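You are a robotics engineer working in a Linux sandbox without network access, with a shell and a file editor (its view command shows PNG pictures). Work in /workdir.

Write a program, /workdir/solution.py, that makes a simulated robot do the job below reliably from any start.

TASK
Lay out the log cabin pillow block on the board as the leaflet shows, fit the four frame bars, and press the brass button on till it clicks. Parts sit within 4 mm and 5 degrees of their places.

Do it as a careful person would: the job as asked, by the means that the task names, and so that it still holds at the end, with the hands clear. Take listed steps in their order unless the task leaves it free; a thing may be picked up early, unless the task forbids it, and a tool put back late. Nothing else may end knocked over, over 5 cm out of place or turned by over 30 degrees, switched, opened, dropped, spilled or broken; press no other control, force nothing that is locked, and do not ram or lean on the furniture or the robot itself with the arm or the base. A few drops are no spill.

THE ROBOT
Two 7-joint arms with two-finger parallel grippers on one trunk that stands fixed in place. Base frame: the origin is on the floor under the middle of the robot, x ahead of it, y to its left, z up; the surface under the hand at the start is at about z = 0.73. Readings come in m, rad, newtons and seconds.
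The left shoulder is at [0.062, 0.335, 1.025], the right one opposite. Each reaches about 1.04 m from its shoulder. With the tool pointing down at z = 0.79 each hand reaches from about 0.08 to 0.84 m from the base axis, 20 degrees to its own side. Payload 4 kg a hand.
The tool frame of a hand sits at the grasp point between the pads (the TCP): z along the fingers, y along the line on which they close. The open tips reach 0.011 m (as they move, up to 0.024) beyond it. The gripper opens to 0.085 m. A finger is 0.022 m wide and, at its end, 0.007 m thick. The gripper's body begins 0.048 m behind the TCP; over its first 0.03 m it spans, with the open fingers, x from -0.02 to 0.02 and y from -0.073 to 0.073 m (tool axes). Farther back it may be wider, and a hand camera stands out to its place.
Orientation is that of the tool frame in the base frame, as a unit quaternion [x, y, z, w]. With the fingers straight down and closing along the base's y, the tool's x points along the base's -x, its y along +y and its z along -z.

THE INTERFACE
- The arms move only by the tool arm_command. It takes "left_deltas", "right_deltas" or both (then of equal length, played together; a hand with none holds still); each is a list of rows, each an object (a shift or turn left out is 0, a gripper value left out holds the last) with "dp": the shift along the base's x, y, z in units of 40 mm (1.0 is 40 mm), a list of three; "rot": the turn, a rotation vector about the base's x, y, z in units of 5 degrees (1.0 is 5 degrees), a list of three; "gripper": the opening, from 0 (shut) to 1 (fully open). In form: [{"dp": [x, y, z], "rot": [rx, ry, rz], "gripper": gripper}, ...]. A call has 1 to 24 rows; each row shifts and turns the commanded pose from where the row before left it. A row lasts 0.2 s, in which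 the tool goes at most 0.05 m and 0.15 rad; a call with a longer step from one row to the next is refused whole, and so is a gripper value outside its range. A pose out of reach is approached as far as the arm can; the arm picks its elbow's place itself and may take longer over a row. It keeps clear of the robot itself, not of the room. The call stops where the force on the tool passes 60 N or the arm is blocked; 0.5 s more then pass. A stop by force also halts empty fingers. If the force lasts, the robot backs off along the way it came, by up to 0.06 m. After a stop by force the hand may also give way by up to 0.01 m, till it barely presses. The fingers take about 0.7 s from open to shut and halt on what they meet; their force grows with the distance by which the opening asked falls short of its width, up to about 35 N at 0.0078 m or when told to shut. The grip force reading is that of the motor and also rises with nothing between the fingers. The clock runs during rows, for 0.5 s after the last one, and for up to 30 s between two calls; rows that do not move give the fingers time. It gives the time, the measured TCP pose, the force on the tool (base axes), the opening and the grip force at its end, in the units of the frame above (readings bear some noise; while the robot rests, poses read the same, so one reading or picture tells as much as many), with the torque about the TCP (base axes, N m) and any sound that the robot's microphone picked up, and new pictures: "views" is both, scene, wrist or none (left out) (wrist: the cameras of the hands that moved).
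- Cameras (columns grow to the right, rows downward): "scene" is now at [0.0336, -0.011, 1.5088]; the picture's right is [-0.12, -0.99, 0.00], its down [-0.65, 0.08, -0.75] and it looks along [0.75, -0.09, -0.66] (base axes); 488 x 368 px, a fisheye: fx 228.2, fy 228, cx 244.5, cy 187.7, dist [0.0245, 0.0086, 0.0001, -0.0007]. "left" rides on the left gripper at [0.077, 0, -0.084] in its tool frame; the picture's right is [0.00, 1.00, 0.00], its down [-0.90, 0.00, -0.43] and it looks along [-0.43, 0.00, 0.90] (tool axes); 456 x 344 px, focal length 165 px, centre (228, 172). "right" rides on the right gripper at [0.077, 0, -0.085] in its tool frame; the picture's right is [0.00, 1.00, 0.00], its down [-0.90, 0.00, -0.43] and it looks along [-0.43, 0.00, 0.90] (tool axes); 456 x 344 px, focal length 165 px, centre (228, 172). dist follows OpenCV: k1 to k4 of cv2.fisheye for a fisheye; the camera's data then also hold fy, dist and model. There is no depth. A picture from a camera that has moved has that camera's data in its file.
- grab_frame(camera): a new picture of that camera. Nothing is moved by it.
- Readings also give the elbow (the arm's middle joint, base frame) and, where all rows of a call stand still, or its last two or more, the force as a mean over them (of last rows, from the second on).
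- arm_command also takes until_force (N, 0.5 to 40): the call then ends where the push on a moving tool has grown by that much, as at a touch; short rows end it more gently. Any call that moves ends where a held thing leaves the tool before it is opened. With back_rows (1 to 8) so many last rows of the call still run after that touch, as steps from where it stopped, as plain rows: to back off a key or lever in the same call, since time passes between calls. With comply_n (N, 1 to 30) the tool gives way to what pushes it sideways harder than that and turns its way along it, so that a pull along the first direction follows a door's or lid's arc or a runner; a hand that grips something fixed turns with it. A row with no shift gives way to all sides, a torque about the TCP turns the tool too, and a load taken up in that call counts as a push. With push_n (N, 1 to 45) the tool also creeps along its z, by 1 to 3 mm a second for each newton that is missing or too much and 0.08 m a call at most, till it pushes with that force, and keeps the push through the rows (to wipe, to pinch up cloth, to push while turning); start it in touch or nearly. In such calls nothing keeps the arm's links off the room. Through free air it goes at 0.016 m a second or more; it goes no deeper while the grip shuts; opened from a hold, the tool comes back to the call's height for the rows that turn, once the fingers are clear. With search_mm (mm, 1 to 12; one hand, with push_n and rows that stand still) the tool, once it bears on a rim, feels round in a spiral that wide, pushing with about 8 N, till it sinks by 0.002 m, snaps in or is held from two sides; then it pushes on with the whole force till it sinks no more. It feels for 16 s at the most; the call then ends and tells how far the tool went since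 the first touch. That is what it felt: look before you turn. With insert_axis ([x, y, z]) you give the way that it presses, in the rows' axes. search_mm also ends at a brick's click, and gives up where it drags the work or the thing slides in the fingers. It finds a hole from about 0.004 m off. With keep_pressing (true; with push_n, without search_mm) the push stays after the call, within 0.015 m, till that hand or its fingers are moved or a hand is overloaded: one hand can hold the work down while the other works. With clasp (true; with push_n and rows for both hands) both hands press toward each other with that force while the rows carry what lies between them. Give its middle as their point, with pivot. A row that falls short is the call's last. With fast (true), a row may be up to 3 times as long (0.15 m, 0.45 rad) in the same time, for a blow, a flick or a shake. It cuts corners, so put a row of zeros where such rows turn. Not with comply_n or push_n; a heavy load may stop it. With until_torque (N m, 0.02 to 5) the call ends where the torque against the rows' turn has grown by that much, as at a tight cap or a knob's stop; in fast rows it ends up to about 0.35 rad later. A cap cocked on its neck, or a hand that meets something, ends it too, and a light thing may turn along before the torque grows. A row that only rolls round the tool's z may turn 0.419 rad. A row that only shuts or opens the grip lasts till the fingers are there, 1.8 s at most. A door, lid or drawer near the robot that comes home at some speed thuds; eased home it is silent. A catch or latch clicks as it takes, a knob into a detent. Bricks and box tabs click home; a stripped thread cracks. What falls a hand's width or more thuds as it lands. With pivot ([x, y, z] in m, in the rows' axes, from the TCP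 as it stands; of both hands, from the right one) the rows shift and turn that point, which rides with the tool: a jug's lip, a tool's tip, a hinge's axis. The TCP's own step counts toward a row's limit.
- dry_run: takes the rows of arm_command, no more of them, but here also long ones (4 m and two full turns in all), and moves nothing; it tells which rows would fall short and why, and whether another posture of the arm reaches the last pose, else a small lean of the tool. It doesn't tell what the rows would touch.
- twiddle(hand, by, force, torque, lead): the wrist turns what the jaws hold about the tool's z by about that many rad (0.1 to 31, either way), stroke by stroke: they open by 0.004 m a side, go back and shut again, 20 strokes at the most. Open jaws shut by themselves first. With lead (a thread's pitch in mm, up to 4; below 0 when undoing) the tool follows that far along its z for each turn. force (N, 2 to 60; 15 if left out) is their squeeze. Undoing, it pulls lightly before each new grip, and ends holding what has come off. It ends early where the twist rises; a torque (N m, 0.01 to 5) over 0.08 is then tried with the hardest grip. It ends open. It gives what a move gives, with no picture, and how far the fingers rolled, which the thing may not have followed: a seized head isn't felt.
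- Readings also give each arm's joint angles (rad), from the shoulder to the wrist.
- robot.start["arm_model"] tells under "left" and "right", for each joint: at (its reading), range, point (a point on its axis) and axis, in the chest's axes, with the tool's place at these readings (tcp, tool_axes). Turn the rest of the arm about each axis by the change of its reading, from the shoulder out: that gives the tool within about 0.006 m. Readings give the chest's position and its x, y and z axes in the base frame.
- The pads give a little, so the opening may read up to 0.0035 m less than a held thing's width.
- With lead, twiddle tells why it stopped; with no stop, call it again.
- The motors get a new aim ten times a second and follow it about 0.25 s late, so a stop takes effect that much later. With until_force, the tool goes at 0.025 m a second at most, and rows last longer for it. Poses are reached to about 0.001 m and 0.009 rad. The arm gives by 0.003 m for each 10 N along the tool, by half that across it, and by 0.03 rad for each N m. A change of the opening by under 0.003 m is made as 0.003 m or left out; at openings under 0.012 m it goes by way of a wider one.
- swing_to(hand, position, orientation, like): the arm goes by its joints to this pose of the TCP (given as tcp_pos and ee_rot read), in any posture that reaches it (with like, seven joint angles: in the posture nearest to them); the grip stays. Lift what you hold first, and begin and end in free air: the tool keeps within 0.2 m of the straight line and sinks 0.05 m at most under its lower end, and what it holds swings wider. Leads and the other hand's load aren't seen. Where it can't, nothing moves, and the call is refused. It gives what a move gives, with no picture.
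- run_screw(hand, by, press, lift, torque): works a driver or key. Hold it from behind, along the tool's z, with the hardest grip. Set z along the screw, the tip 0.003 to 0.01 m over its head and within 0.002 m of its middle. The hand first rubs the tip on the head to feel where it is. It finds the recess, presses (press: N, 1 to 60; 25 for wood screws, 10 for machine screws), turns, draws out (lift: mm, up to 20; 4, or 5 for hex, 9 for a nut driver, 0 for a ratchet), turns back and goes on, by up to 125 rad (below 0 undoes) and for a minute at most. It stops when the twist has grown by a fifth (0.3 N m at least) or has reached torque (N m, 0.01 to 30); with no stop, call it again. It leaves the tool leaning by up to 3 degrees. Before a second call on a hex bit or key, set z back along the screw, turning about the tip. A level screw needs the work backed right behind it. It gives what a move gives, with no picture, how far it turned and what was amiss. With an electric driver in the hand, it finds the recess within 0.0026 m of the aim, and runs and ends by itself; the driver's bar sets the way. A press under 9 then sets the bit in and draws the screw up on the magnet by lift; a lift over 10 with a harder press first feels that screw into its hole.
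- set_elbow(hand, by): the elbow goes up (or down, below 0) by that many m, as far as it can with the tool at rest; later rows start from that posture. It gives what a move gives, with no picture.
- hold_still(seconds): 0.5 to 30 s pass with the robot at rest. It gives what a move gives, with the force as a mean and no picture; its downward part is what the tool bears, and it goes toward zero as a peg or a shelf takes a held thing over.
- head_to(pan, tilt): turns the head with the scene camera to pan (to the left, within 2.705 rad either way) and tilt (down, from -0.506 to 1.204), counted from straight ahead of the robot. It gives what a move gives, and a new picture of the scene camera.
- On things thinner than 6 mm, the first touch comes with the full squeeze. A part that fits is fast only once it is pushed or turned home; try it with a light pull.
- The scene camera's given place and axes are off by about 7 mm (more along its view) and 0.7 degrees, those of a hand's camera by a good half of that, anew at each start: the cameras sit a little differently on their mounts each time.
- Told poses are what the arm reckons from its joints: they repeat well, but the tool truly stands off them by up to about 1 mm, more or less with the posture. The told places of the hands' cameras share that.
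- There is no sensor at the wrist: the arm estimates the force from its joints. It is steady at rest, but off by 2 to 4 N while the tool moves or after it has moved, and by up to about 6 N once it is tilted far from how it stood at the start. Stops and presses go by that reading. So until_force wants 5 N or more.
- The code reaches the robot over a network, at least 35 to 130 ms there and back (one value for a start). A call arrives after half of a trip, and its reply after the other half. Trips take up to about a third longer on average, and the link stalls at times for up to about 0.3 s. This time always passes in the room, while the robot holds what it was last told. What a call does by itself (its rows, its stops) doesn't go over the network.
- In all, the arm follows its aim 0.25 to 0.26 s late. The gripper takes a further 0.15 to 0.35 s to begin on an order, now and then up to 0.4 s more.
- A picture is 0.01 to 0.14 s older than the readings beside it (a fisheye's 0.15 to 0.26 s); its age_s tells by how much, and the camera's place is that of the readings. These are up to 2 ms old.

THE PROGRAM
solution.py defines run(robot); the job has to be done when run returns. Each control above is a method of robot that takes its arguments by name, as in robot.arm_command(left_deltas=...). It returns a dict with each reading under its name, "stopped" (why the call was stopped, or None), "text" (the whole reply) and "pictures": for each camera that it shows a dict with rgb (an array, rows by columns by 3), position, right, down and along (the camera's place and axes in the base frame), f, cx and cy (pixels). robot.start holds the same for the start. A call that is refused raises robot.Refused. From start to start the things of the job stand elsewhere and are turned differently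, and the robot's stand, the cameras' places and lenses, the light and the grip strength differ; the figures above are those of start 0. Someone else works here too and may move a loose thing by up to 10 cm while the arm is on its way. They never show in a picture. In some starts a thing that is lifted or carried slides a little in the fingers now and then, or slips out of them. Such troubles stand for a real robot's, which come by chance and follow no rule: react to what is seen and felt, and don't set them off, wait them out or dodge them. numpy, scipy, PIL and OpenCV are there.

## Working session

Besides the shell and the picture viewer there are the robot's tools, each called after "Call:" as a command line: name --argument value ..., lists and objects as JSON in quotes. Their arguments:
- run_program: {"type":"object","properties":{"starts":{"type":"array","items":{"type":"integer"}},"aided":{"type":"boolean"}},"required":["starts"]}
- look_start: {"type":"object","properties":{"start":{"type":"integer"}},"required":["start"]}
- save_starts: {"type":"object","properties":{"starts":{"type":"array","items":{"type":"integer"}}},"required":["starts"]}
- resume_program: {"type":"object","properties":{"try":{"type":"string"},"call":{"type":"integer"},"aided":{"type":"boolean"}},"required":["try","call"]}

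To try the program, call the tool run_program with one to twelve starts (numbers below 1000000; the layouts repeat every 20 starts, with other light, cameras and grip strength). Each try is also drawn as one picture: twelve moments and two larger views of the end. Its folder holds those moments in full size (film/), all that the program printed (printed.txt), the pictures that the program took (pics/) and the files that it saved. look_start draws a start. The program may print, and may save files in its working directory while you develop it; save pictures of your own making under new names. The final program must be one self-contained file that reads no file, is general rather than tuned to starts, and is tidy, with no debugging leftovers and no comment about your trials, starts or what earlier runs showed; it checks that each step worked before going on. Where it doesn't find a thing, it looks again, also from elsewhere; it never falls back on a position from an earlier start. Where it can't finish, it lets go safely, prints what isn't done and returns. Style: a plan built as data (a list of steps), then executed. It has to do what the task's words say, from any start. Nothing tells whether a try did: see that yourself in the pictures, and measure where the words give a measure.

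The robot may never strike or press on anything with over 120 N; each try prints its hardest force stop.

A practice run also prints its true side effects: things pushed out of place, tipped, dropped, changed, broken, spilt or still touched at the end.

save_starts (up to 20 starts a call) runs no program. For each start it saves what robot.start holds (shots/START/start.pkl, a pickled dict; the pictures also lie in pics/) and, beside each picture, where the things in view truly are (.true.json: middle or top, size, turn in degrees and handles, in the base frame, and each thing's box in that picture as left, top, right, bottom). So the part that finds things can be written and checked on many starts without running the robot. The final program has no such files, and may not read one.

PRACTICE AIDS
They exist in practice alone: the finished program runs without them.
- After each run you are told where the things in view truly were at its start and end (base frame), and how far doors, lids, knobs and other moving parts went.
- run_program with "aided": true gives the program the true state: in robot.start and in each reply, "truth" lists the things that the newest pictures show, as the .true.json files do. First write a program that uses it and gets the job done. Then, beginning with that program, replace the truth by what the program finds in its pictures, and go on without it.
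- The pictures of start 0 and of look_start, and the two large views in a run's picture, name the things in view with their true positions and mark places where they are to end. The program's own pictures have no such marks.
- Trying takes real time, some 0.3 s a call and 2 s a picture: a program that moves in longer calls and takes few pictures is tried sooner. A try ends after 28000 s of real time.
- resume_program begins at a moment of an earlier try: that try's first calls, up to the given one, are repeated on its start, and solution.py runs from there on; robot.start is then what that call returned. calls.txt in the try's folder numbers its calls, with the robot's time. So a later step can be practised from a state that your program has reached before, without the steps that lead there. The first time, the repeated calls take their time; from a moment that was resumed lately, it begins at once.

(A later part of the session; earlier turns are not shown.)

```bash
cd /workdir; sed -n 1,380p src/80_job.py
```

```text
# ---------------------------------------------------------------------------- the job

ROUNDS = 24                     # of looking and acting, for one part
# How far a strip may lie from its place: next to the frame, inside the block, and after three pushes.
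OUTER_SLACK, INNER_SLACK, LAST_SLACK = 1.5 * MM, 2.1 * MM, 2.7 * MM
STROKE = (30, 10, -10, -30, -50)                    # the tool's lean while it turns the button
# For each stroke, in mm: the height of the button's middle before and after, and how far from a pad's middle and end it is held.
BUTTON_STROKES = ((6, 14, 3, 1.5), (12, 11, -5, 3))
PUSHER = np.array([FINGER_HALF_WIDTH, 10 * MM])     # half the width and half the thickness of the shut fingers


def offset_from(place, part, pose):
    """The part's pose in the frame of its place, turned as little as its symmetry allows."""
    offset = inverse(place) @ pose
    return offset @ turn(z=wrapped(heading(offset), spins_of(part)[1]) - heading(offset))


def outward_frame(step, board):
    """The step's place, with y pointing away from the middle of the board."""
    yaw = 90 * round(np.degrees(np.arctan2(step.y, step.x)) / 90) - 90
    return place_of(step, board, yaw - step.turn)


def outermost_of(steps):
    """The strips that hem in all others once these steps are done."""
    return [step for step in steps if step.action == "lay"][-4:]


@dataclass
class Track:
    """What is known of one step's part."""
    last_seen: np.ndarray = None
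    source: np.ndarray = None   # where it lay in its tray
    rounds: int = 0
    pushes: int = 0
    drags: int = 0
    standing: bool = False      # whether it has been seen or felt to be on its side
    failed: list = field(default_factory=list)      # the tool poses of grips that didn't take it


class Job:
    def __init__(self, robot):
        self.robot = robot
        self.hands = [Hand(robot, "left"), Hand(robot, "right")]
        self.hand = self.hands[0]       # the hand at work; the other one is parked
        self.grip = None                # set while it holds a part
        self.shots = []                 # the pictures in which a part was last measured
        self.surveys = {}               # each hand's picture of its tray
        self.tracks = {step: Track() for step in PLAN}
        self.laid = {}                  # for each finished step, its part's pose in the board's frame
        self.in_doubt = False           # whether the block has to be looked over before more is put on it

    # ------------------------------------------------------------------------ getting ready

    def prepare(self):
        board = board_in(self.robot.start["pictures"]["scene"])
        for hand in self.hands:
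            hand.board = shift(0.5, 0.0, TABLE_Z + BOARD_THICK) if board is None else board
        for hand in self.hands[::-1]:
            hand.unwind()
            hand.raise_elbow()
            hand.go(self.parking_place(hand))
        for self.hand in self.hands:
            for attempt in range(5):
                try:
                    if attempt or board is None:
                        self.park()
                        self.move_board(self.look_round())
                    self.measure_board()
                    break
                except Trouble as trouble:
                    print(trouble)
                    self.note("TROUBLE " + str(trouble), None)
                    self.rise()
            else:
                raise Stuck("the board can't be measured")
            self.park()

    def look_round(self):
        """Turns the head until it sees the bare board. Returns the board's rough pose."""
        for pan, tilt in ((0.0, 0.9), (0.4, 0.8), (-0.4, 0.8), (0.0, 0.6), (0.0, 1.15)):
            board = board_in(self.robot.head_to(pan=pan, tilt=tilt)["pictures"]["scene"])
            if board is not None:
                return board
        raise Trouble("the board is nowhere to be seen")

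    def measure_board(self):
        """Calibrates the hand's camera on the board, and feels how high the board lies."""
        hand, shots, out = self.hand, [], self.hand.outward
        hand.mount = hand.told_mount
        for x, y, z, yaw in ((0, 0, 0.21, -90), (-0.06, 0.05, 0.14, -90), (0, 0.07, 0.16, 0), (-0.03, -0.06, 0.12, 0),
                             (-0.06, 0, 0.14, 90)):
            hand.go(hand.within_reach(tool_at(*hand.board[:3, 3] + [x, out * y, z], out * yaw) @ shift(-0.03)), look=True)
            shots.append(hand.shot)
            if len(shots) == 1:
                board = board_in(hand.shot.picture)
                if board is None:
                    raise Trouble("the board isn't where it was seen before")
                self.move_board(board)
        self.move_board(calibrate(hand, shots, hand.board))
        self.note("calib", hand.board)
        spot = carry(hand.board, [-0.04, out * 0.04, 0])
        above = tips_at(tool_at(*spot, 0), spot[2] + 8 * MM, 0.0)
        hand.go(0.0, raised(above, 0.05), raised(above, 0.02))
        if hand.move(raised(above, -16 * MM), step=3 * MM, until_force=8) or hand.pose[2, 3] > above[2, 3]:
            raise Trouble("the board can't be felt")
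        hand.board = flat(*hand.board[:2, 3], lowest_tip(hand.pose, 0.0), heading(hand.board))
        self.rise()
        self.move_board(calibrate(hand, shots, hand.board))

    # ------------------------------------------------------------------------ getting about

    def parking_place(self, hand):
        x, y, z = hand.board[:3, 3]
        return hand.within_reach(tool_at(max(x, 0.44), y + hand.outward * 0.33, z + 0.26, -90 * hand.outward))

    def park(self):
        """Moves the hand out of the other's way, to where it overlooks its tray."""
        self.travel(self.parking_place(self.hand), FULL_OPENING, look=True)
        self.surveys[self.hand] = self.hand.shot
        if self.hand.drift > 0.4:
            self.hand.straighten()

    def use(self, hand):
        if self.hand.drift > 1.4 or hand is not self.hand and distance(self.hand.aim, self.parking_place(self.hand)) > 0.05:
            self.park()
        self.hand = hand

    def travel(self, goal, *then, **options):
        """Goes to the goal, gently with a part in hand. A long way runs in front of the leaflet behind the board."""
        hand = self.hand
        far = distance(hand.aim, goal) > 0.1 or abs(heading(hand.aim) - heading(goal)) > 20
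        line = hand.board[0, 3] + 0.04 if far else np.inf
        height = max(hand.aim[2, 3], goal[2, 3])
        corners = [shift(min(0.0, line - pose[0, 3]), 0, height - pose[2, 3]) @ pose for pose in (hand.aim, goal)]
        way = [hand.within_reach(blend_tool(*corners, share)) for share in np.linspace(0, 1, 9)]
        hand.go(way + [goal], *then, step=0.04 if self.grip is None else 0.018, **options)

    def rise(self):
        """Lifts the fingers straight up, clear of all parts."""
        hand = self.hand
        for _ in range(5):
            hand.follow(2.5 * MM)
            lift = hand.board[2, 3] + 0.05 - lowest_tip(hand.aim, hand.opening)
            if lift < 5 * MM:
                return
            hand.move(raised(hand.aim, lift), step=0.02)
        raise Trouble(f"the {hand.side} hand can't rise")

    # ------------------------------------------------------------------------ keeping track of things

    def move_board(self, board):
        """Notes that the board lies there. Each hand keeps the height that it has felt."""
        yaw = heading(self.hand.board) + wrapped(heading(board) - heading(self.hand.board), 90)
        for hand in self.hands:
            hand.board = flat(*board[:2, 3], hand.board[2, 3], yaw)

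    def follow_board(self, shots, reaches=(6, 3, 1.5)):
        """Takes the loose board's pose from these pictures. Returns whether they show it."""
        board = fit_board(shots, self.hand.board, [(step.part, place) for step, place in self.laid.items()], reaches)
        self.note("board", None if board is None else inverse(self.hand.board) @ board)
        if board is not None:
            self.move_board(board)
        return board is not None

    def find_board(self):
        """Looks at the board from above. If it has been moved, the patch on it or the head's view leads to it."""
        hand = self.hand
        for _ in range(3):
            self.travel(hand.within_reach(tool_at(*hand.board[:3, 3] + [0, hand.outward * 0.03, 0.2], -90 * hand.outward)),
                        FULL_OPENING, look=True)
            if self.follow_board([hand.shot], (12, 6, 3, 1.5)):
                return
            if self.laid:
                for _, patch in sightings(hand.shot, PATCH, raised(hand.board, BLOCK_HEIGHT)[:3, 3], 0.2)[:1]:
                    self.move_board(patch)
            else:
                self.park()
                self.move_board(self.look_round())
        raise Trouble("the board is nowhere to be seen")

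    def ruled_out(self, part):
        """A test for points where this part is not to be sought: on the leaflet, or on a laid part of like colour."""
        board = self.hand.board
        alike = (part.colour, "yellow") if part is BUTTON else (part.colour,)

        def test(points):
            x, y = np.moveaxis(points[..., :2] - board[:2, 3], -1, 0)
            out = (x > 0.17) & (y > -0.19) & (y < 0.26)
            for step, place in self.laid.items():
                if step.part.colour in alike:
                    out |= covers(step.part, board @ place, points, 3 * MM)
            return out

        return test

    def seek(self, shot, step, middle, half):
        """Places in the picture where the step's part may lie, down on the table or up on other parts."""
        found = []
        for level in (-5 * MM, 14 * MM):
            height = shot.hand.board[2, 3] + level + step.part.size[2] / 2
            found += sightings(shot, step.part, [*middle[:2], height], half, self.ruled_out(step.part))
            if found and found[0][0] > 0.8:
                break
        return found

    def guesses(self, step):
        """Yields places where the part may lie, looking farther afield for as long as more are asked for."""
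        def best_of(shots, least):
            found = [seen for shot in shots for seen in self.seek(shot, step, shot.tool[:3, 3], 0.3) if seen[0] > least]
            place = place_of(step, self.hand.board)
            return [pose for score, pose in sorted(found, key=lambda seen: 0.5 * distance(seen[1], place) - seen[0])][:2]

        if self.tracks[step].last_seen is not None:
            yield self.tracks[step].last_seen
        else:
            yield from best_of(self.surveys.values(), 0.45 if step.part is BUTTON else 0.7)
        for hand in sorted(self.hands, key=lambda hand: hand is not self.hand):
            for x, y, z, yaw in ((0, 0.1, 0.22, -90), (0, 0.33, 0.26, -90), (-0.1, 0.3, 0.22, 0), (0.08, 0.38, 0.26, 0)):
                self.use(hand)
                out = hand.outward
                self.travel(hand.within_reach(tool_at(*hand.board[:3, 3] + [x, out * y, z], out * yaw)), FULL_OPENING, look=True)
                yield from best_of([hand.shot], 0.4)

    def inspect(self, step, guess):
        """Measures the step's part at this place or near it, from aside and from just over the grip.

        Returns its pose, or None.
        """
        part = step.part
        for _ in range(4):
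            grip = choose_grip(self.hands, step, guess, lambda hand, tool: 6 * (hand is not self.hand) + self.detour(hand, tool))
            if grip is None:
                return None
            self.use(grip.hand)
            hand = self.hand
            self.travel(view_of(part, grip), FULL_OPENING, look=True)
            view = hand.shot
            if covers(BOARD, hand.board, guess[:3, 3]):
                on_board = inverse(hand.board) @ guess
                self.follow_board([view])
                guess = hand.board @ on_board
            quality, pose = fit_part([view], part, guess)
            self.note("view", pose if quality > FAIR else None)
            if quality < 0.75 or self.ruled_out(part)(pose[:3, 3]):
                found = self.seek(view, step, guess[:3, 3], 0.2)
                if not found:
                    return None
                _, rough = max(found, key=lambda seen: seen[0] - 2 * distance(seen[1], guess))
                if distance(rough, guess) > 25 * MM or abs(heading(offset_from(guess, part, rough))) > 20:
                    self.note("moved", rough)
                    guess = rough
                    continue
                self.note("sought", rough)
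                _, pose = max((quality - 0.1, pose), (0.5, rough), fit_part([view], part, rough), key=lambda fit: fit[0])
            guess = pose
            grip = choose_grip([hand], step, guess, self.detour)
            if grip is None:
                continue
            self.travel(raised(grip.tool, HOVER), part.size[1] + 2 * FINGER_ROOM, look=True)
            self.shots = [view, hand.shot]
            pose, standing = measure_part(self.shots, part, pose)
            self.note("loose" , pose)
            if pose is not None and filling(hand.shot, part, pose) > (0.25 if standing else 0.5):
                self.tracks[step].standing |= standing
                return pose
        return None

    @staticmethod
    def detour(hand, tool):
        return abs(heading(tool) - heading(hand.aim)) / 30

    def locate(self, step):
        """Finds the step's part and measures it. The hand that can take it is left hovering over it."""
        for guess in self.guesses(step):
            pose = self.inspect(step, guess)
            self.note("found", pose)
            if pose is not None:
                self.tracks[step].last_seen = flat(*pose[:3, 3], heading(pose))
                return pose
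        raise Trouble(f"the {step.part.name} is nowhere to be seen")

    # ------------------------------------------------------------------------ picking up and carrying

    def pick(self, step, pose, track):
        """Takes the part so that it can go to the step's place: where there is room, and not as has failed before."""
        hand, part = self.hand, step.part
        clutter = clutter_in(self.shots[0], pose)

        def drawback(hand, tool):
            tried = sum(distance(tool, old) < 5 * MM and abs(tool[:3, 1] @ old[:3, 1]) > 0.9 for old in track.failed)
            askew = track.standing and abs(tool[:3, 1] @ pose[:3, 1]) < 0.9
            return 20 * tried + 100 * askew + 200 * clutter(finger_room(part, tool)).mean() + self.detour(hand, tool)

        grip = choose_grip([hand], step, pose, drawback)
        if grip is None or sum(distance(old, pose) < part.size[0] / 3 + 0.03 for old in track.failed) >= 2:
            self.drag(part, pose, clutter, track)
            raise Trouble(f"the {part.name} lay where the fingers couldn't take it")
        self.note(f"crowd {clutter(finger_room(part, grip.tool)).mean():.2f}", grip.held)
        track.failed.append(grip.tool)
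        above = shift(*18 * MM * pose[:3, 2]) @ grip.tool
        if np.linalg.norm(turn_between(grip.tool, hand.aim)) > 10:
            self.travel(raised(above, 22 * MM))
        self.travel(above, part.size[1] + 2 * FINGER_ROOM)
        if not hand.move(grip.tool, step=4 * MM, until_force=9):
            self.note("blocked", inverse(grip.tool) @ hand.pose)
            if hand.pose[2, 3] > grip.tool[2, 3] + GRIP_DEPTH[part.kind] - 3 * MM:
                raise Trouble(f"the fingers met something beside the {part.name}")
        hand.go(0.0)
        self.note("shut", inverse(grip.tool) @ hand.pose)
        if not self.holds(part):
            raise Trouble(f"the fingers missed the {part.name}")
        track.failed.clear()
        track.standing = hand.opening < np.mean(part.size[1:])
        self.grip = grip
        slide = carry(inverse(hand.pose @ grip.held), pose[:3, 3])
        grip.held = grip.held @ shift(slide[0], 0, slide[2])
        lowest = carry(pose, corners_of(part))[:, 2].min()
        lift = max(hand.board[2, 3] + CARRY_HEIGHT - lowest, 12 * MM)
        upright = flat(*pose[:2, 3], lowest + lift + part.size[2] / 2, heading(grip.tool @ grip.held)) @ inverse(grip.held)
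        hand.go([raised(grip.tool, lift / 2), hand.within_reach(upright)], step=0.015)

    def holds(self, part):
        return np.abs(self.hand.opening - np.array(part.size[1:])).min() < 3.5 * MM and self.hand.read("grip_force") > 10

    def drag(self, part, pose, clutter, track):
        """Slides a part sideways with the finger tips on its top: to its freer side first, and then farther to the other."""
        beside = plan_grid([0, part.size[1] / 2 + 12 * MM, -part.size[2] / 2], part.size[0] / 2, 8 * MM, 2 * MM).reshape(-1, 3)
        sides = sorted((-1, 1), key=lambda side: clutter(carry(pose, beside * [1, side, 1])).mean() + side * pose[2, 1])
        way = sides[track.drags % 2] * (18 + 10 * (track.drags % 2)) * MM * pose[:3, 1] * [1, 1, 0]
        track.drags += 1
        track.failed.clear()
        self.in_doubt |= covers(BOARD, self.hand.board, pose[:3, 3])
        self.touch(carry(pose, [0, 0, part.size[2] / 2]), heading(pose))
        self.hand.move(shift(*way) @ self.hand.aim, step=2 * MM, push_n=6)
        self.note("drag", shift(*way))
        track.last_seen = shift(*way) @ track.last_seen

    def tool_for(self, step, height, aside=(0, 0)):
        """The tool's pose that has the held part this high over its place, and this far aside in the board's frame."""
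        return place_of(step, self.hand.board @ shift(*aside, height), self.grip.spin) @ inverse(self.grip.held)

    def bring(self, step, aside=(0, 0)):
        """Carries the part over its place, and looks there how it and the board lie."""
        hand, grip, part = self.hand, self.grip, step.part
        self.travel(self.tool_for(step, CARRY_HEIGHT, aside), look=True)
        if not self.holds(part):
            raise Trouble(f"the {part.name} has slipped out")
        expected = hand.shot.tool @ grip.held
        quality, pose = fit_part([hand.shot], part, expected, IN_HAND, (7, 4, 2, 1.5))
        self.note("held", None if quality < FAIR else inverse(expected) @ pose)
        if quality > FAIR and distance(pose, expected) > {"bar": 0.0, "button": 1.5 * MM}.get(part.kind, 3.5 * MM):
            grip.held = inverse(hand.shot.tool) @ pose
        hand.shot.blank(part, hand.shot.tool @ grip.held)
        if not self.follow_board([hand.shot]):
            self.let_go(step)
            self.find_board()
            raise Trouble("the board has been moved")

    def release(self):
        self.hand.go(min(self.hand.opening + 8 * MM, FULL_OPENING))
        self.grip = None
        self.rise()

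    def set_down(self, tool):
        """Carries the held part over the place that it has at this pose of the tool, and lowers it till it rests."""
        self.rise()
        self.travel(raised(tool, max(0.02, self.hand.aim[2, 3] - tool[2, 3])))
        self.hand.go(raised(tool, 0.02), step=0.02)
        self.hand.move(raised(tool, -MM), step=4 * MM, until_force=8)

    def roll_over(self, step):
        """Stands the held part on its side at the step's place, rolls it past its balance and lets it fall flat."""
        hand, part = self.hand, step.part
        thick, angle = part.size[2], 42 if part.kind == "strip" else 55

        def roll(tool, side):
            edge = tool @ self.grip.held
            edge = flat(*edge[:2, 3], hand.board[2, 3] + step.z, heading(edge)) @ shift(y=side * thick / 2)
```

```bash
cd /workdir; sed -n 381,760p src/80_job.py
```

```text
            return [edge @ shift(z=2.5 * MM) @ turn(x=-side * tip) @ inverse(edge) @ tool
                    for tip in np.linspace(0, angle, 6)]

        def awkwardness(tool):      # a wrist that leans outward or far ahead may meet a wall
            return (hand.wrist_distance(tool) > 0.55) + 2 * (hand.outward * tool[1, 2] < -0.1)

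        ways = [(self.tool_for(replace(step, turn=step.turn + spin), 0.0) @ shift(y=side * 10 * MM), side)
                for spin in ((0, 15, -15, 30, -30) if part is BAR else [0]) for side in (1, -1)]
        ways.sort(key=lambda way: awkwardness(roll(*way)[-1]))
        tool, side = next((way for way in ways if hand.can_pass(roll(*way))), (None, 0))
        if tool is None:
            raise Trouble(f"the arm can't roll the {part.name} over")
        self.set_down(tool)
        upright = hand.aim
        self.note("stood", inverse(tool) @ hand.pose)
        hand.move(roll(upright, side), step=5 * MM)
        hand.move(raised(hand.aim, -5 * MM), step=MM, until_force=6)      # off the floor, it would swing back
        self.note("rolled", inverse(roll(upright, side)[-1]) @ hand.pose)
        self.grip = None
        hand.go(thick + 6 * MM, hand.aim @ shift(z=-25 * MM), step=5 * MM)
        hand.go([raised(hand.aim, 0.04), raised(upright, 0.06)])

    def turn_over(self, pose):
        """Turns the button over in two strokes of the wrist. In between it stands on its rim, with a pad on either side."""
        hand, width = self.hand, BUTTON.size[1]

        def tool(yaw, lean, height, aside=0.0, depth=0.0):
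            middle = tool_at(*pose[:2, 3], pose[2, 3] - BUTTON.size[2] / 2 + height * MM, yaw, lean)
            return middle @ shift(-aside * MM, 0, depth * MM - tip_reach(width))

        yaws = hand.outward * np.arange(0, 121, 30)     # the long swing goes toward the robot or the board, never to the wall
        yaw = next((yaw for yaw in yaws if hand.can_pass([tool(yaw, lean, 18) for lean in STROKE])), yaws[2])
        self.note(f"yaw {yaw}", None)
        self.travel(tool(yaw, STROKE[0], 50), width + 6 * MM)
        for before, after, *in_pads in BUTTON_STROKES:
            hand.go([tool(yaw, STROKE[0], before + 3, *in_pads), tool(yaw, STROKE[0], before, *in_pads)], 0.0, step=8 * MM)
            self.note("shut", inverse(tool(yaw, STROKE[0], before, *in_pads)) @ hand.pose)
            if not self.holds(BUTTON):
                raise Trouble(f"the fingers missed the {BUTTON.name}")
            hand.go([tool(yaw, lean, 18, *in_pads) for lean in STROKE] + [tool(yaw, STROKE[-1], after, *in_pads)],
                    width + 6 * MM, step=8 * MM)
            self.note("turned", inverse(tool(yaw, STROKE[-1], after, *in_pads)) @ hand.pose)
            hand.go([tool(yaw, lean, 18) for lean in STROKE[::-1]])
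        self.rise()

    def spare_place(self, step):
        """Where a fallen part can be laid: a piece of cloth where it came from, any other amid the emptied tray."""
        hand, board = self.hand, self.hand.board
        sources = [track.source[:2, 3] for other, track in self.tracks.items() if other.action == "lay"
                   and track.source is not None and hand.outward * (track.source - board)[1, 3] > 0]
        if step.part.kind in ("patch", "strip") or not sources:
            return self.tracks[step].source
        floor = board[2, 3] - BOARD_THICK + TRAY_FLOOR
        return flat(*np.mean(sources, axis=0), floor + step.part.size[2] / 2, heading(board) + 90)

    def set_aside(self, step, pose, turn_over=False):
        """Lays a part that has fallen right way up in a tray again. Returns whether that is within reach."""
        track, place = self.tracks[step], self.spare_place(step)
        if place is None:
            return False
        on_board = inverse(self.hand.board) @ place
        back = Step("set_aside", step.part, *carry(on_board, [0, 0, -step.part.size[2] / 2]), heading(on_board))
        if choose_grip([self.hand], back, pose) is None:
            return False
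        self.pick(back, pose, track)
        track.last_seen = place
        if track.standing:
            self.roll_over(back)
        else:
            self.set_down(self.tool_for(back, 0.0))
            self.release()
            if turn_over:
                self.turn_over(place)
        track.standing = False
        return True

    def let_go(self, step):
        """Frees the hand after trouble. A part still held is set down where it came from."""
        hand = self.hand
        for _ in range(3):
            blocked = "blocked" in str(hand.reply["stopped"])
            gripping = hand.opening > 5 * MM and hand.read("grip_force") > 10
            try:
                if blocked:
                    hand.raise_elbow()
                if self.grip is not None:
                    self.in_doubt |= covers(BOARD, hand.board, hand.pose[:3, 3], step.part.size[0] / 2)
                    if gripping:
                        self.set_down(self.grip.tool)
                    else:
                        fallen, self.grip = hand.pose @ self.grip.held, None
                        self.tracks[step].last_seen = flat(*fallen[:2, 3], hand.board[2, 3] + 8 * MM, heading(fallen))
                return self.release() if gripping else self.rise()
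            except (Trouble, self.robot.Refused) as trouble:
                print(f"{step.part.name}: {trouble}")

    # ------------------------------------------------------------------------ putting parts in place

    def lowest_clear(self, step):
        """How high over its place the held part is when the finger tips just clear the block."""
        tips = lowest_tip(self.tool_for(step, 0.0), step.part.size[1])
        return max(0.5 * MM, self.hand.board[2, 3] + BLOCK_HEIGHT + 1.5 * MM - tips)

    def lower_onto_pins(self, step, start, end, engaged):
        """Lowers the held part from just over its pins, feeling round for them until it is lower than `engaged`."""
        hand = self.hand
        for along, across in ((0, 0), (1.5, 0), (-1.5, 0), (0, 1.2), (0, -1.2), (3, 0), (-3, 0)):
            over = self.tool_for(step, start)
            over = shift(*flat(0, 0, 0, heading(over))[:3, :2] @ [along * MM, across * MM]) @ over
            hand.go(raised(hand.aim, max(0.0, over[2, 3] - hand.aim[2, 3])), over)
            hand.settle(over)
            height, low = start, raised(hand.aim, end - start)
            for _ in range(4):
                finished = hand.move(low, step=2 * MM, until_force=12)
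                height, before = start + hand.pose[2, 3] - over[2, 3], height
                self.note("low", inverse(self.tool_for(step, 0) @ self.grip.held) @ hand.pose @ self.grip.held)
                if finished or before - height < 0.7 * MM:
                    break
            if not self.holds(step.part):
                raise Trouble(f"the {step.part.name} has slipped out")
            if height < engaged:
                return
        raise Trouble(f"the {step.part.name} doesn't go onto its pins")

    def thread(self, step):
        self.bring(step)
        self.lower_onto_pins(step, POST_HEIGHT + 2.5 * MM, 1.5 * MM, 12 * MM)
        self.release()

    def lay(self, step):
        """Lowers the strip a little outside its place, moves it in against the block and lets it sink there."""
        hand = self.hand
        aside = 4 * MM * outward_frame(step, np.eye(4))[:2, 1]
        self.bring(step, aside)
        height = self.lowest_clear(step)
        hand.go(self.tool_for(step, BLOCK_HEIGHT + 4 * MM, aside))
        hand.move(self.tool_for(step, height, aside), self.tool_for(step, height), step=3 * MM, until_force=10)
        self.note("low", inverse(self.tool_for(step, height) @ self.grip.held) @ hand.pose @ self.grip.held)
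        if not self.holds(step.part) or hand.pose[2, 3] > self.tool_for(step, height + 3 * MM)[2, 3]:
            raise Trouble(f"the {step.part.name} doesn't go down beside the block")
        self.release()

    def fit(self, step):
        """Looks with the bar held over the block, where it hides neither the board's edge nor the dowels."""
        self.bring(step, -45 * MM * outward_frame(step, np.eye(4))[:2, 1])
        aside, over = 2 * MM * np.sign([step.x, step.y]), DOWEL_HEIGHT + 2.5 * MM
        self.hand.go(self.tool_for(step, CARRY_HEIGHT, aside), self.tool_for(step, over, aside), step=0.02)
        self.lower_onto_pins(step, over, self.lowest_clear(step), DOWEL_HEIGHT - 4 * MM)
        self.release()

    def press(self, step):
        self.bring(step)
        self.lower_onto_pins(step, POST_HEIGHT + 2.5 * MM - step.z, 2 * MM, POST_HEIGHT - 3 * MM - step.z)
        self.release()
        self.press_home(step)

    def press_home(self, step):
        """Presses the button, if it is felt to sit on its post, harder and harder until it clicks and is down.

        Returns how high over its place it is felt in the end.
        """
        def clicked():
            return any(word in sound for hand in self.hands for sound in hand.heard for word in ("snap", "click"))

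        hand, place = self.hand, place_of(step, self.hand.board)
        top = carry(place, [0, 0, BUTTON.size[2] / 2])
        self.touch(top, heading(hand.aim))
        proud = lowest_tip(hand.pose, 0.0) - top[2]
        self.note("touch", shift(z=proud))
        for force in (12, 20, 28, 36, 45):
            if -2 * MM < proud < 4 * MM and not clicked():
                hand.command([{}] * 10, push_n=force)
        proud = lowest_tip(hand.pose, 0.0) - top[2]
        self.note("press", shift(z=proud))
        self.rise()
        if abs(proud) < (2.5 * MM if clicked() else MM):
            self.laid[step] = inverse(hand.board) @ place
        return proud

    # ------------------------------------------------------------------------ checking and correcting

    def fingertips_at(self, point, yaw, toward=(0, 0, 0)):
        """A pose in reach for the shut fingers, with their tips at this point, or just behind it to push `toward`."""
        hand = self.hand
        yaw = min((wrapped(yaw + spin) for spin in (0, 180)), key=lambda way: abs(way - heading(hand.aim)) + 500 * (abs(way) > WRIST_YAW))
        tips = list(product(*zip(-PUSHER, PUSHER), (tip_reach(0.0) - 10 * MM, tip_reach(0.0))))
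        for lean in (0, -8, 8, -16, 16, -24, 24):
            tool = tips_at(tool_at(*point, yaw, lean) @ shift(z=-tip_reach(0.0)), point[2], 0.0)
            tool = shift(*np.multiply(toward, -((carry(tool, tips) - point) @ toward).max())) @ tool
            if hand.reaches(tool) and hand.reaches(raised(tool, 0.04)):
                return tool
        raise Trouble("the fingers can't reach there")

    def touch(self, point, yaw):
        """Sets the shut finger tips down on a part's top."""
        tool = self.fingertips_at(point, yaw)
        self.travel(raised(tool, 0.03), 0.0)
        self.hand.go(raised(tool, 10 * MM))
        self.hand.move(raised(tool, -6 * MM), step=2 * MM, until_force=6)

    def push(self, frame, spots, toward, end, margin):
        """Pushes with the shut fingers at the first of these spots on a strip that has no dowel behind it.

        All is given in the frame of the strip's place: the push goes `toward`, and ends `end` short of the middle.
        """
        toward = np.array(toward, float)
        pins = carry(inverse(frame) @ self.hand.board, PINS)[:, :2]

        def room(spot):
            return min(3.5 * MM, (np.abs(pins - spot[:2] + toward[:2] * (PUSHER + margin / 2)) - PUSHER).max(1).min())

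        spot = max(spots, key=room)
        way = frame[:3, :3] @ toward
        touch = self.fingertips_at(carry(frame, [*spot[:2], -4 * MM]), heading(frame), way)
        start, goal = shift(*-margin * way) @ touch, shift(*(-spot @ toward - end) * way) @ touch
        self.travel(raised(start, 0.04), 0.0)
        self.hand.go(raised(start, 18 * MM))
        if self.hand.move(start, step=4 * MM, until_force=8):
            if self.hand.move(goal, step=3 * MM, until_force=10):
                self.hand.settle(goal)
            self.hand.go(shift(*-2 * MM * way) @ self.hand.aim)
        self.note("pushed", inverse(goal) @ self.hand.pose)
        self.rise()

    def push_home(self, step, offset, slack):
        """One push that brings a strip nearer to its place: at its end once it lies straight, else at its outer side."""
        frame, track, (length, width, _) = outward_frame(step, self.hand.board), self.tracks[step], step.part.size
        along, out, skew = offset[0, 3], offset[1, 3], offset[1, 0]
        margin = 4 * MM + 13 * MM * abs(skew)
        if abs(along) > slack and out + abs(skew) * length / 2 < 7 * MM:
            end = np.sign(along)
            spots = [carry(offset, [end * length / 2, side * MM, 0]) for side in (0, -5, 5, -10, 10, -14, 14)]
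            self.push(frame, spots, [-end, 0, 0], length / 2, margin)
            track.last_seen = frame @ flat(0, out, 0, heading(offset))
        else:
            at = np.sign(skew) * min((length - abs(along)) / 4, 45 * MM) * (abs(skew) * length > slack) - along / 2
            spots = [carry(offset, [at + side * MM, width / 2, 0]) for side in (0, -8, 8, -16, 16)]
            self.push(frame, spots, [0, -1, 0], width / 2, margin)
            track.last_seen = frame @ shift(along)
        track.pushes += 1

    def help_home(self, step, pose):
        """Notes the step as done if its part is home, or else does the next thing that the part needs."""
        hand, part, track = self.hand, step.part, self.tracks[step]
        on_board = covers(BOARD, hand.board, pose[:3, 3], 0.01)
        if on_board and not self.follow_board(self.shots):
            return self.find_board()
        if track.source is None and not on_board and tilt_of(pose) < 3:
            track.source = pose
        frame = outward_frame(step, hand.board) if part.kind == "strip" else place_of(step, hand.board)
        offset = offset_from(frame, part, pose)
        (along, out, up), skew, length = offset[:3, 3], abs(heading(offset)), part.size[0]
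        up += abs(offset[2, 0]) * length / 2
        on_pins = part.holes and np.hypot(along, out) < 3 * MM and skew < 3
        if np.hypot(along, out) < 0.05:
            self.note("seat", offset)
        if part.kind == "strip" and up < 7 * MM and tilt_of(pose) < 12 and skew < 30 \
                and abs(along) < length / 2 and -3 * MM < out < 14 * MM:
            slack = LAST_SLACK if track.pushes >= 3 else OUTER_SLACK if step in outermost_of(PLAN) else INNER_SLACK
            if abs(along) < slack and out + np.radians(skew) * length / 2 < slack and skew < 3.5:
                self.laid[step] = inverse(hand.board) @ pose
            else:
                self.push_home(step, offset, slack)
        elif part is BUTTON and upside_down(self.shots, pose) and self.set_aside(step, pose, turn_over=True):
            pass
        elif part is BUTTON and np.hypot(along, out) < 6 * MM:
            proud = self.press_home(step)
            if proud > 4 * MM:          # it stands on top of the post
                self.put_in(step, raised(frame, proud), False)
        elif on_pins and up < 3 * MM:
            self.laid[step] = inverse(hand.board) @ pose
        elif on_pins and up < DOWEL_HEIGHT and track.pushes < 2:
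            track.pushes += 1
            for x, _ in part.holes:
                self.touch(carry(pose, [x or 16 * MM, 0, part.size[2] / 2]), heading(pose))
                hand.command([{}] * 10, push_n=15)
                self.rise()
        else:
            self.put_in(step, pose, track.standing or tilt_of(pose) > 12 or on_board and self.in_doubt)

    def put_in(self, step, pose, fallen):
        """Carries out the step. A fallen part is first set aside, and a block that is in doubt is first looked over."""
        track = self.tracks[step]
        if fallen and self.set_aside(step, pose):
            return
        if self.in_doubt:
            return self.look_over(step)
        self.pick(step, pose, track)
        if track.standing:
            raise Trouble(f"the {step.part.name} stands on its side")
        getattr(self, step.action)(step)
        track.last_seen = place_of(step, self.hand.board)

    def look_over(self, step):
        """Makes sure of all that was laid before this step.

        The four outermost strips hem in the rest, so they are pushed home until all stay. Any other
        part that isn't seen in its place is struck off, to be looked at closely.
        """
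        self.in_doubt = False
        before = PLAN[:PLAN.index(step)]
        ring = [] if step.part is BUTTON else outermost_of(before) or before
        while not all([self.attend(earlier) for earlier in reversed(ring)]):
            pass
        if len(before) > len(ring):
            self.find_board()
            for earlier in set(before) - set(ring):
                if earlier in self.laid and filling(self.hand.shot, earlier.part, self.hand.board @ self.laid[earlier]) < 0.4:
                    self.note(f"STRUCK {PLAN.index(earlier)}", None)
                    self.strike_off(earlier)

    def strike_off(self, step):
        self.tracks[step].last_seen = self.hand.board @ self.laid.pop(step)

    def note(self, *what):
        pass

    def attend(self, step):
        """One round of looking at the step's part and acting on it. Returns whether it is home."""
        self.step = step
        track = self.tracks[step]
        if step in self.laid:
            self.strike_off(step)
        else:
            track.rounds += 1
        if track.rounds > ROUNDS:
            raise Stuck(f"the {step.part.name} won't go into its place")
        try:
            self.help_home(step, self.locate(step))
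        except (Trouble, self.robot.Refused) as trouble:
            print(f"{step.part.name}: {trouble}")
            self.note("TROUBLE " + str(trouble), None)
            self.let_go(step)
        return step in self.laid

    def unfinished(self):
        return [step for step in PLAN if step not in self.laid]

    def execute(self):
        """Works through the plan in its order."""
        while self.unfinished():
            step = self.unfinished()[0]
            self.in_doubt |= step in CHECKPOINTS and self.tracks[step].rounds == 0
            if self.attend(step):
                self.park()

    def give_up(self):
        """Lets go safely and takes the hand at work out of the way."""
        self.let_go(PLAN[0])
        with suppress(Trouble, self.robot.Refused):
            self.park()


def run(robot):
    job = Job(robot)
    try:
        job.prepare()
        job.execute()
    except (Stuck, Trouble, robot.Refused) as reason:
        print(f"Stopping: {reason}.")
        job.give_up()
    left = [step.part.name for step in job.unfinished()]
    print("Not done: " + ", ".join(left) if left else "All done.")
```

```bash
cd /workdir; cat src/40_shot.py src/50_board.py src/70_grips.py
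```

```text
# ---------------------------------------------------------------------------- pictures

class Shot:
    """A picture of a hand camera, with the tool's pose and opening at that moment."""

    def __init__(self, hand):
        picture = hand.reply.get("pictures", {}).get(hand.side) \
            or hand.robot.grab_frame(camera=hand.side)["pictures"][hand.side]
        self.hand, self.picture = hand, picture
        self.rgb = picture["rgb"].astype(np.float32)
        self.focal = picture["f"]
        self.centre = np.array([picture["cx"], picture["cy"]]) - 0.5
        self.tool = camera_pose(picture) @ inverse(hand.told_mount)
        self.tool[:3, 3] = hand.read("tcp_pos")
        self.opening = hand.opening
        self.clear = self.clear_of_gripper()
        self.likenesses = {}

    @property
    def camera(self):
        return self.tool @ self.hand.mount

    def project(self, points, camera=None):
        seen = carry(inverse(self.camera if camera is None else camera), points)
        return self.centre + self.focal * seen[..., :2] / np.maximum(seen[..., 2:], 5 * MM)

    def clear_of_gripper(self):
        """1 where the picture shows the room, 0 where the gripper may hide it."""
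        gap, tip = self.opening / 2, tip_reach(self.opening)
        boxes = [((-0.03, 0.03), (-0.04, 0.04), (-0.09, -0.058))]
        for side in (-1, 1):
            boxes.append(((-0.012, 0.012), (side * (gap - 0.5 * MM), side * (gap + 0.010)), (tip - 0.04, tip + MM)))
            boxes.append(((-0.015, 0.015), (side * (gap - 0.5 * MM), side * (gap + 0.026)), (tip - 0.06, tip - 0.036)))
            boxes.append(((-0.02, 0.02), (side * (gap / 2 + 0.004), side * 0.075), (-0.085, tip - 0.05)))
        hidden = np.max([self.outline(carry(self.tool, list(product(*box)))) for box in boxes], axis=0)
        return cv2.erode(1 - hidden, np.ones((3, 3)), borderValue=0)

    def blank(self, part, pose):
        """Leaves out of all later measuring what this part hides."""
        self.clear[self.outline(carry(pose, corners_of(part, 2 * MM))) > 0] = 0

    def outline(self, corners):
        """1 where the picture shows the solid that has these corners."""
        hull = cv2.convexHull((16 * self.project(corners)).astype(np.int32))
        return cv2.fillConvexPoly(np.zeros(self.rgb.shape[:2], np.uint8), hull, 1, shift=4)

    def sample(self, image, pixels):
        return map_coordinates(image, [pixels[..., 1], pixels[..., 0]], order=1, mode="constant")


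def corners_of(part, margin=0.0):
    half = np.array(part.size) / 2 + margin
    return np.array(list(product(*zip(-half, half))))


def plan_grid(middle, half_x, half_y, cell):
    """Points of a level grid round `middle`, rows along the base's x and columns along its y."""
    xs, ys = np.arange(-half_x, half_x, cell), np.arange(-half_y, half_y, cell)
    return np.stack(np.meshgrid(xs, ys, [0.0], indexing="ij"), -1)[:, :, 0] + middle


def plan_view(image, pixels):
    return cv2.remap(image, *np.moveaxis(pixels.astype(np.float32), -1, 0), cv2.INTER_LINEAR)


def told_pixels(picture, points):
    """Where a picture shows these points, going by the camera's data as they are told."""
    seen = carry(inverse(camera_pose(picture)), points)
    off_axis = np.maximum(np.linalg.norm(seen[..., :2], axis=-1), 1e-9)
    angle = np.arctan2(off_axis, seen[..., 2])
    if picture.get("model") == "fisheye":
        radius = angle * (1 + sum(k * angle ** (2 * n + 2) for n, k in enumerate(picture["dist"])))
    else:
        radius = np.tan(np.minimum(angle, 1.5))
    focal = [picture["f"], picture.get("fy", picture["f"])]
    return np.array([picture["cx"], picture["cy"]]) - 0.5 + focal * seen[..., :2] * (radius / off_axis)[..., None]


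def box_means(image, yaw, cell, boxes):
    """For every cell of a plan view, the image's mean over each box (x, y, length, width) set there at this yaw."""
    side = int(np.hypot(*image.shape)) + 2
    spin = cv2.getRotationMatrix2D(((image.shape[1] - 1) / 2, (image.shape[0] - 1) / 2), -yaw, 1)
    spin[:, 2] += (side - np.array(image.shape[::-1])) / 2
    spun = cv2.warpAffine(image, spin, (side, side))
    means = []
    for x, y, length, width in boxes:
        mean = cv2.blur(spun, (int(width / cell) | 1, int(length / cell) | 1))
        back = spin + [[0, 0, y / cell], [0, 0, x / cell]]
        means.append(cv2.warpAffine(mean, back, image.shape[::-1], flags=cv2.INTER_LINEAR | cv2.WARP_INVERSE_MAP))
    return np.array(means)


def peak_along(scores, offsets):
    """For each row of scores, the offset of its highest point and the score there."""
    rows = np.arange(len(scores))
    best = scores[:, 1:-1].argmax(1) + 1
    before, top, after = (scores[rows, best + k] for k in (-1, 0, 1))
    between = np.clip(0.5 * (after - before) / np.maximum(2 * top - before - after, 1e-9), -1, 1)
    return offsets[best] + between * (offsets[1] - offsets[0]), top


@dataclass
class Edges:
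    """Points of a model, and where the edges that belong to them were found in one picture."""
    shot: Shot
    points: np.ndarray
    pixels: np.ndarray
    normals: np.ndarray
    found: np.ndarray           # whether there was any edge
    trust: np.ndarray           # how much each point counts
    group: np.ndarray           # the side or the hole that each point belongs to

    @property
    def weights(self):
        return self.found * self.trust

    def misses(self, pose, camera=None):
        """How far, in pixels, each model point lies outside the edge found for it."""
        return ((self.shot.project(carry(pose, self.points), camera) - self.pixels) * self.normals).sum(1)

    def agree(self, pose):
        return self.found & (np.abs(self.misses(pose)) < 1.2)


def refine(edges_at, pose, spread, reaches):
    """Moves a model onto the edges that edges_at(pose, reach) finds, in ever narrower searches.

    `spread` tells how far it may well be off along and about its own axes. Returns the pose and the last edges.
    """
    values, spread = np.zeros(7), np.array([*spread, 0.3])      # the last value: pixels by which edges seem drawn in

    def misses(values):
        return np.concatenate([e.misses(nudge(pose, values)) - values[6] for e in edges])

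    for reach in reaches:
        edges = edges_at(nudge(pose, values), reach)
        slopes = np.column_stack([misses(values + 0.01 * unit) - misses(values) for unit in np.eye(7)]) / 0.01
        for _ in range(6):
            miss = misses(values)
            weights = np.concatenate([e.weights for e in edges]) / (1 + (3 * miss / reach) ** 2)
            values = values - np.linalg.solve(slopes.T * weights @ slopes + np.diag(0.25 / spread ** 2),
                                              slopes.T * weights @ miss + 0.25 * values / spread ** 2)
    return nudge(pose, values), edges

# ---------------------------------------------------------------------------- finding the board

def board_in(picture):
    """The bare board's rough pose, or None: an evenly bright square with darker ground on its sides."""
    cell, half, rim = 4 * MM, BOARD_SIDE / 2, 12 * MM
    grid = plan_grid([0.55, 0.0, TABLE_Z + BOARD_THICK], 0.48, 0.6, cell)
    paleness = plan_view(picture["rgb"].min(2).astype(np.float32), told_pixels(picture, grid))
    roughness = np.abs(paleness - cv2.GaussianBlur(paleness, (0, 0), 3))
    best = (0.25, None)
    for yaw in range(-45, 45, 2):
        bands = [box for at in (half - rim, half + rim) for sign in (-1, 1)
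                 for box in ((sign * at, 0, rim, 1.7 * half), (0, sign * at, 1.7 * half, rim))]
        means = box_means(paleness, yaw, cell, bands)
        rough = box_means(roughness, yaw, cell, [(0, 0, 1.5 * half, 1.5 * half)])[0]
        steps = (means[:4] - means[4:]) / (means[:4].mean(0) + 20)
        score = (steps.mean(0) + steps.min(0)) / 2 - 2 * rough / (means[:4].mean(0) + 20)
        if score.max() > best[0]:
            best = (score.max(), flat(*grid.reshape(-1, 3)[score.argmax()], yaw))
    return best[1]


def board_edges(shot, board, reach, hidden=()):
    """Looks for the first step from the pale board down to its ground, up to `reach` pixels from where it is expected."""
    along = np.linspace(-0.47, 0.47, 48) * BOARD_SIDE
    side = np.column_stack([np.full_like(along, BOARD_SIDE / 2), along, 0 * along])
    points = np.vstack([carry(turn(z=90 * k), side) for k in range(4)])
    ahead = np.vstack([carry(turn(z=90 * k), side + [0, MM, 0]) for k in range(4)])
    pixels = shot.project(carry(board, points))
    tangents = shot.project(carry(board, ahead)) - pixels
    normals = tangents[:, ::-1] * [-1, 1] / np.maximum(np.linalg.norm(tangents, axis=1), 1e-9)[:, None]
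    offsets = np.arange(-reach - 3, reach + 3.1, 0.25)
    lines = pixels[:, None] + offsets[:, None] * normals[:, None]
    paleness = shot.sample(shot.rgb.min(2), lines)
    steps = -4 * gaussian_filter1d(paleness, 3, axis=1, order=1)
    behind = gaussian_filter1d(paleness, 2, axis=1)[:, 2:-22] + 1
    first = np.clip(10 * behind / np.maximum.accumulate(behind, axis=1) - 8, 0, 1)
    offset, strength = peak_along(steps[:, 12:-12] * first, offsets[12:-12])
    pixels = pixels + offset[:, None] * normals
    inside = shot.sample(shot.rgb.min(2), pixels - 2.5 * normals)
    group = np.repeat(range(4), len(along))
    seen = (shot.sample(shot.clear.astype(np.float32), lines).min(1) > 0.9) & ~np.isin(group, hidden)
    found = (inside > 0.55 * np.percentile(inside[seen], 80) if seen.any() else seen) & (inside > 70) \
        & (strength > 0.06 * inside)
    return Edges(shot, points[seen], pixels[seen], normals[seen], found[seen], np.ones(seen.sum()), group[seen])


def fit_board(shots, board, laid=(), reaches=(6, 3, 1.5), lift=0.01):
    """The board's pose refined in these pictures, or None where too little agrees.

    `laid` lists the parts on it, each with its pose in the board's frame; they serve as landmarks.
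    """
    framed = [round(np.arctan2(place[1, 3], place[0, 3]) / (np.pi / 2)) % 4 for part, place in laid if part is BAR]

    def edges_at(pose, reach):
        edges = [board_edges(shot, pose, reach, framed) for shot in shots]
        for shot, (part, place) in product(shots, laid):
            edges.append(part_edges(shot, part, pose @ place, reach))
            edges[-1].points = carry(place, edges[-1].points)
            edges[-1].trust *= 0.15 if part is BAR else 0.05
        return edges

    board, edges = refine(edges_at, board, (30, 30, lift, 0.01, 0.01, 20), reaches)
    agree = np.concatenate([e.agree(board) for e in edges])
    normals = np.concatenate([e.normals for e in edges])[agree]
    shots[-1].stats = (agree.mean().round(2), np.linalg.eigvalsh(normals.T @ normals)[0].round())
    return board if np.linalg.eigvalsh(normals.T @ normals)[0] > 12 and agree.mean() > 0.42 else None


def calibrate(hand, shots, board):
    """Fits the camera's mount and the board's place to pictures from several sides. Returns the board's pose."""
    for reach in (12, 6, 3, 2):
        edges = [board_edges(shot, board, reach) for shot in shots]

        def unpack(values):
            return nudge(hand.mount, values[:6]), nudge(board, [*values[6:8], 0, 0, 0, values[8]])

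        def misses(values):
            mount, pose = unpack(values)
            return np.concatenate([e.misses(pose, e.shot.tool @ mount)[e.found] for e in edges] + [0.02 * values])

        hand.mount, board = unpack(least_squares(misses, np.zeros(9), loss="cauchy", f_scale=reach / 6).x)
    shots[-1].stats = [e.agree(board).mean().round(2) for e in edges]
    if sum(np.bincount(e.group[e.agree(board)], minlength=4) for e in edges).min() < 40 \
            or min(e.agree(board).sum() / max(1, len(e.points)) for e in edges) < 0.45:
        raise Trouble(f"the {hand.side} camera's pictures of the board don't agree")
    spots = plan_grid([0, 0, 0], 0.09, 0.09, 0.01).reshape(-1, 3)
    colours = []
    for shot in shots:
        shot.clear = shot.clear_of_gripper()
        pixels = shot.project(carry(board, spots))
        pixels = pixels[shot.sample(shot.clear, pixels) > 0]
        colours.append(np.column_stack([shot.sample(shot.rgb[..., k], pixels) for k in range(3)]))
    hand.white = np.median(np.vstack(colours), axis=0)
    return board


# ---------------------------------------------------------------------------- choosing a grip

GRIP_DEPTH = {"strip": 8 * MM, "bar": 8 * MM, "patch": 10 * MM, "button": 8 * MM}
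FINGER_ROOM = 5 * MM            # between each open finger and the part
WRIST_YAW = 140                 # either way from 0
HOVER = 40 * MM                 # over the grip, for the last look
CARRY_HEIGHT = 34 * MM          # of a part's underside over the board


@dataclass
class Grip:
    hand: Hand
    tool: np.ndarray            # the tool's pose when the fingers close
    held: np.ndarray            # the part's pose in the tool's frame
    spin: float                 # the turn that makes no difference to the part, added to its place's


def place_of(step, board, spin=0.0):
    return board @ flat(step.x, step.y, step.z + step.part.size[2] / 2, step.turn + spin)


def spins_of(part):
    return range(0, 360, {"patch": 90, "button": 30}.get(part.kind, 180))


def choose_grip(hands, step, pose, drawback=lambda hand, tool: 0.0):
    """The most upright and central grip across the part with which one hand reaches both it and its place, or None."""
    part = step.part
    length, width, height = part.size
    offsets = [0.0] if part.kind in ("patch", "button") else np.array([0, -0.1, 0.1, -0.2, 0.2, -0.3, 0.3]) * length
    best = (np.inf, None)
    for roll, lean, offset in product((0, -7, 7, -14, 14, -20, 20), (0, -8, 8, -16, 16, -24, 24, -32, 32), offsets):
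        effort = 3 * abs(roll) + abs(lean) + 40 * abs(offset) / length
        if effort >= best[0]:
            continue
        in_part = tips_at(tool_at(offset, 0, 0, 0, lean), height / 2 - GRIP_DEPTH[part.kind], width)
        for hand, flip in product(hands, spins_of(part)):
            tool = pose @ turn(z=flip) @ shift(z=height / 4) @ turn(x=roll) @ shift(z=-height / 4) @ in_part
            if abs(heading(tool)) > WRIST_YAW or tilt_of(tool) > 42 or not (hand.reaches(tool) and hand.reaches(raised(tool, 0.05))):
                continue
            cost = effort + drawback(hand, tool) + abs(heading(tool) + 90 * hand.outward) / 60 + 60 * abs(tool[2, 1]) \
                + 2 * max(0.0, tilt_of(tool) - 24) + 200 * max(0.0, hand.outward * (hand.board[1, 3] - pose[1, 3]) - BOARD_SIDE / 2)
            for spin in spins_of(part):
                goal = raised(place_of(step, hand.board, spin) @ in_part, 8 * MM)
                total = cost + abs(heading(goal) - heading(tool)) / 90
                if total < best[0] and abs(heading(goal)) < WRIST_YAW \
                        and hand.reaches(goal) and hand.reaches(raised(goal, CARRY_HEIGHT)):
                    best = (total, Grip(hand, tool, inverse(in_part), spin))
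    return best[1]


def clutter_in(shot, pose):
    """A test of how far other parts, the post or the dowels take up these points beside a part, from 0 to 1 for each."""
    board = shot.hand.board
    on_board = covers(BOARD, board, pose[:3, 3], 0.02)
    taken = np.max([likeness(shot, colour) for colour in COLOURS if colour != "white" or not on_board], axis=0)
    top = board[2, 3] + BLOCK_HEIGHT + (0.0 if on_board else TRAY_FLOOR - BOARD_THICK)

    def clutter(points):
        to_pins = carry(board, PINS) - points[:, None]
        pinned = ((np.linalg.norm(to_pins[..., :2], axis=-1) < 6 * MM) & (to_pins[..., 2] > -2 * MM)).any(1)
        return np.maximum(shot.sample(taken, shot.project(points * [1, 1, 0] + [0, 0, top])) * (points[:, 2] < top + MM), pinned)

    return clutter


def finger_room(part, tool):
    """Points of the two patches that the open finger tips come down on."""
    side = part.size[1] / 2 + FINGER_ROOM + FINGER_THICK / 2
    patch = plan_grid([0, side, tip_reach(part.size[1])], 15 * MM, 4 * MM, 2 * MM).reshape(-1, 3)
    return carry(tool, np.vstack([patch, patch * [1, -1, 1]]))


def view_of(part, grip):
    """A pose from which the camera sees both ends of the part, a little from the side that faces the board's middle.

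    The other side is taken where the arm can't get far enough from the line of sight that it has over the grip.
    """
    hand, pose = grip.hand, grip.tool @ grip.held
    tool = tool_at(*pose[:3, 3], heading(grip.tool))
    ahead, aside = (60 * MM, 60 * MM) if part is BUTTON else (max(0.0, part.size[0] / 2 - 25 * MM), 40 * MM)
    aside = np.copysign(aside, carry(inverse(tool), hand.board[:3, 3])[1])

    def sight_from(tool):
        sight = (tool @ hand.mount - pose)[:3, 3]
        return sight / np.linalg.norm(sight)

    views = [hand.within_reach(tips_at(tool @ shift(ahead - hand.mount[0, 3], side * aside), pose[2, 3] + 0.085, 0.0))
             for side in (1, -1)]
    return max(views, key=lambda view: min(0.22, np.linalg.norm(sight_from(view) - sight_from(raised(grip.tool, HOVER)))))
```

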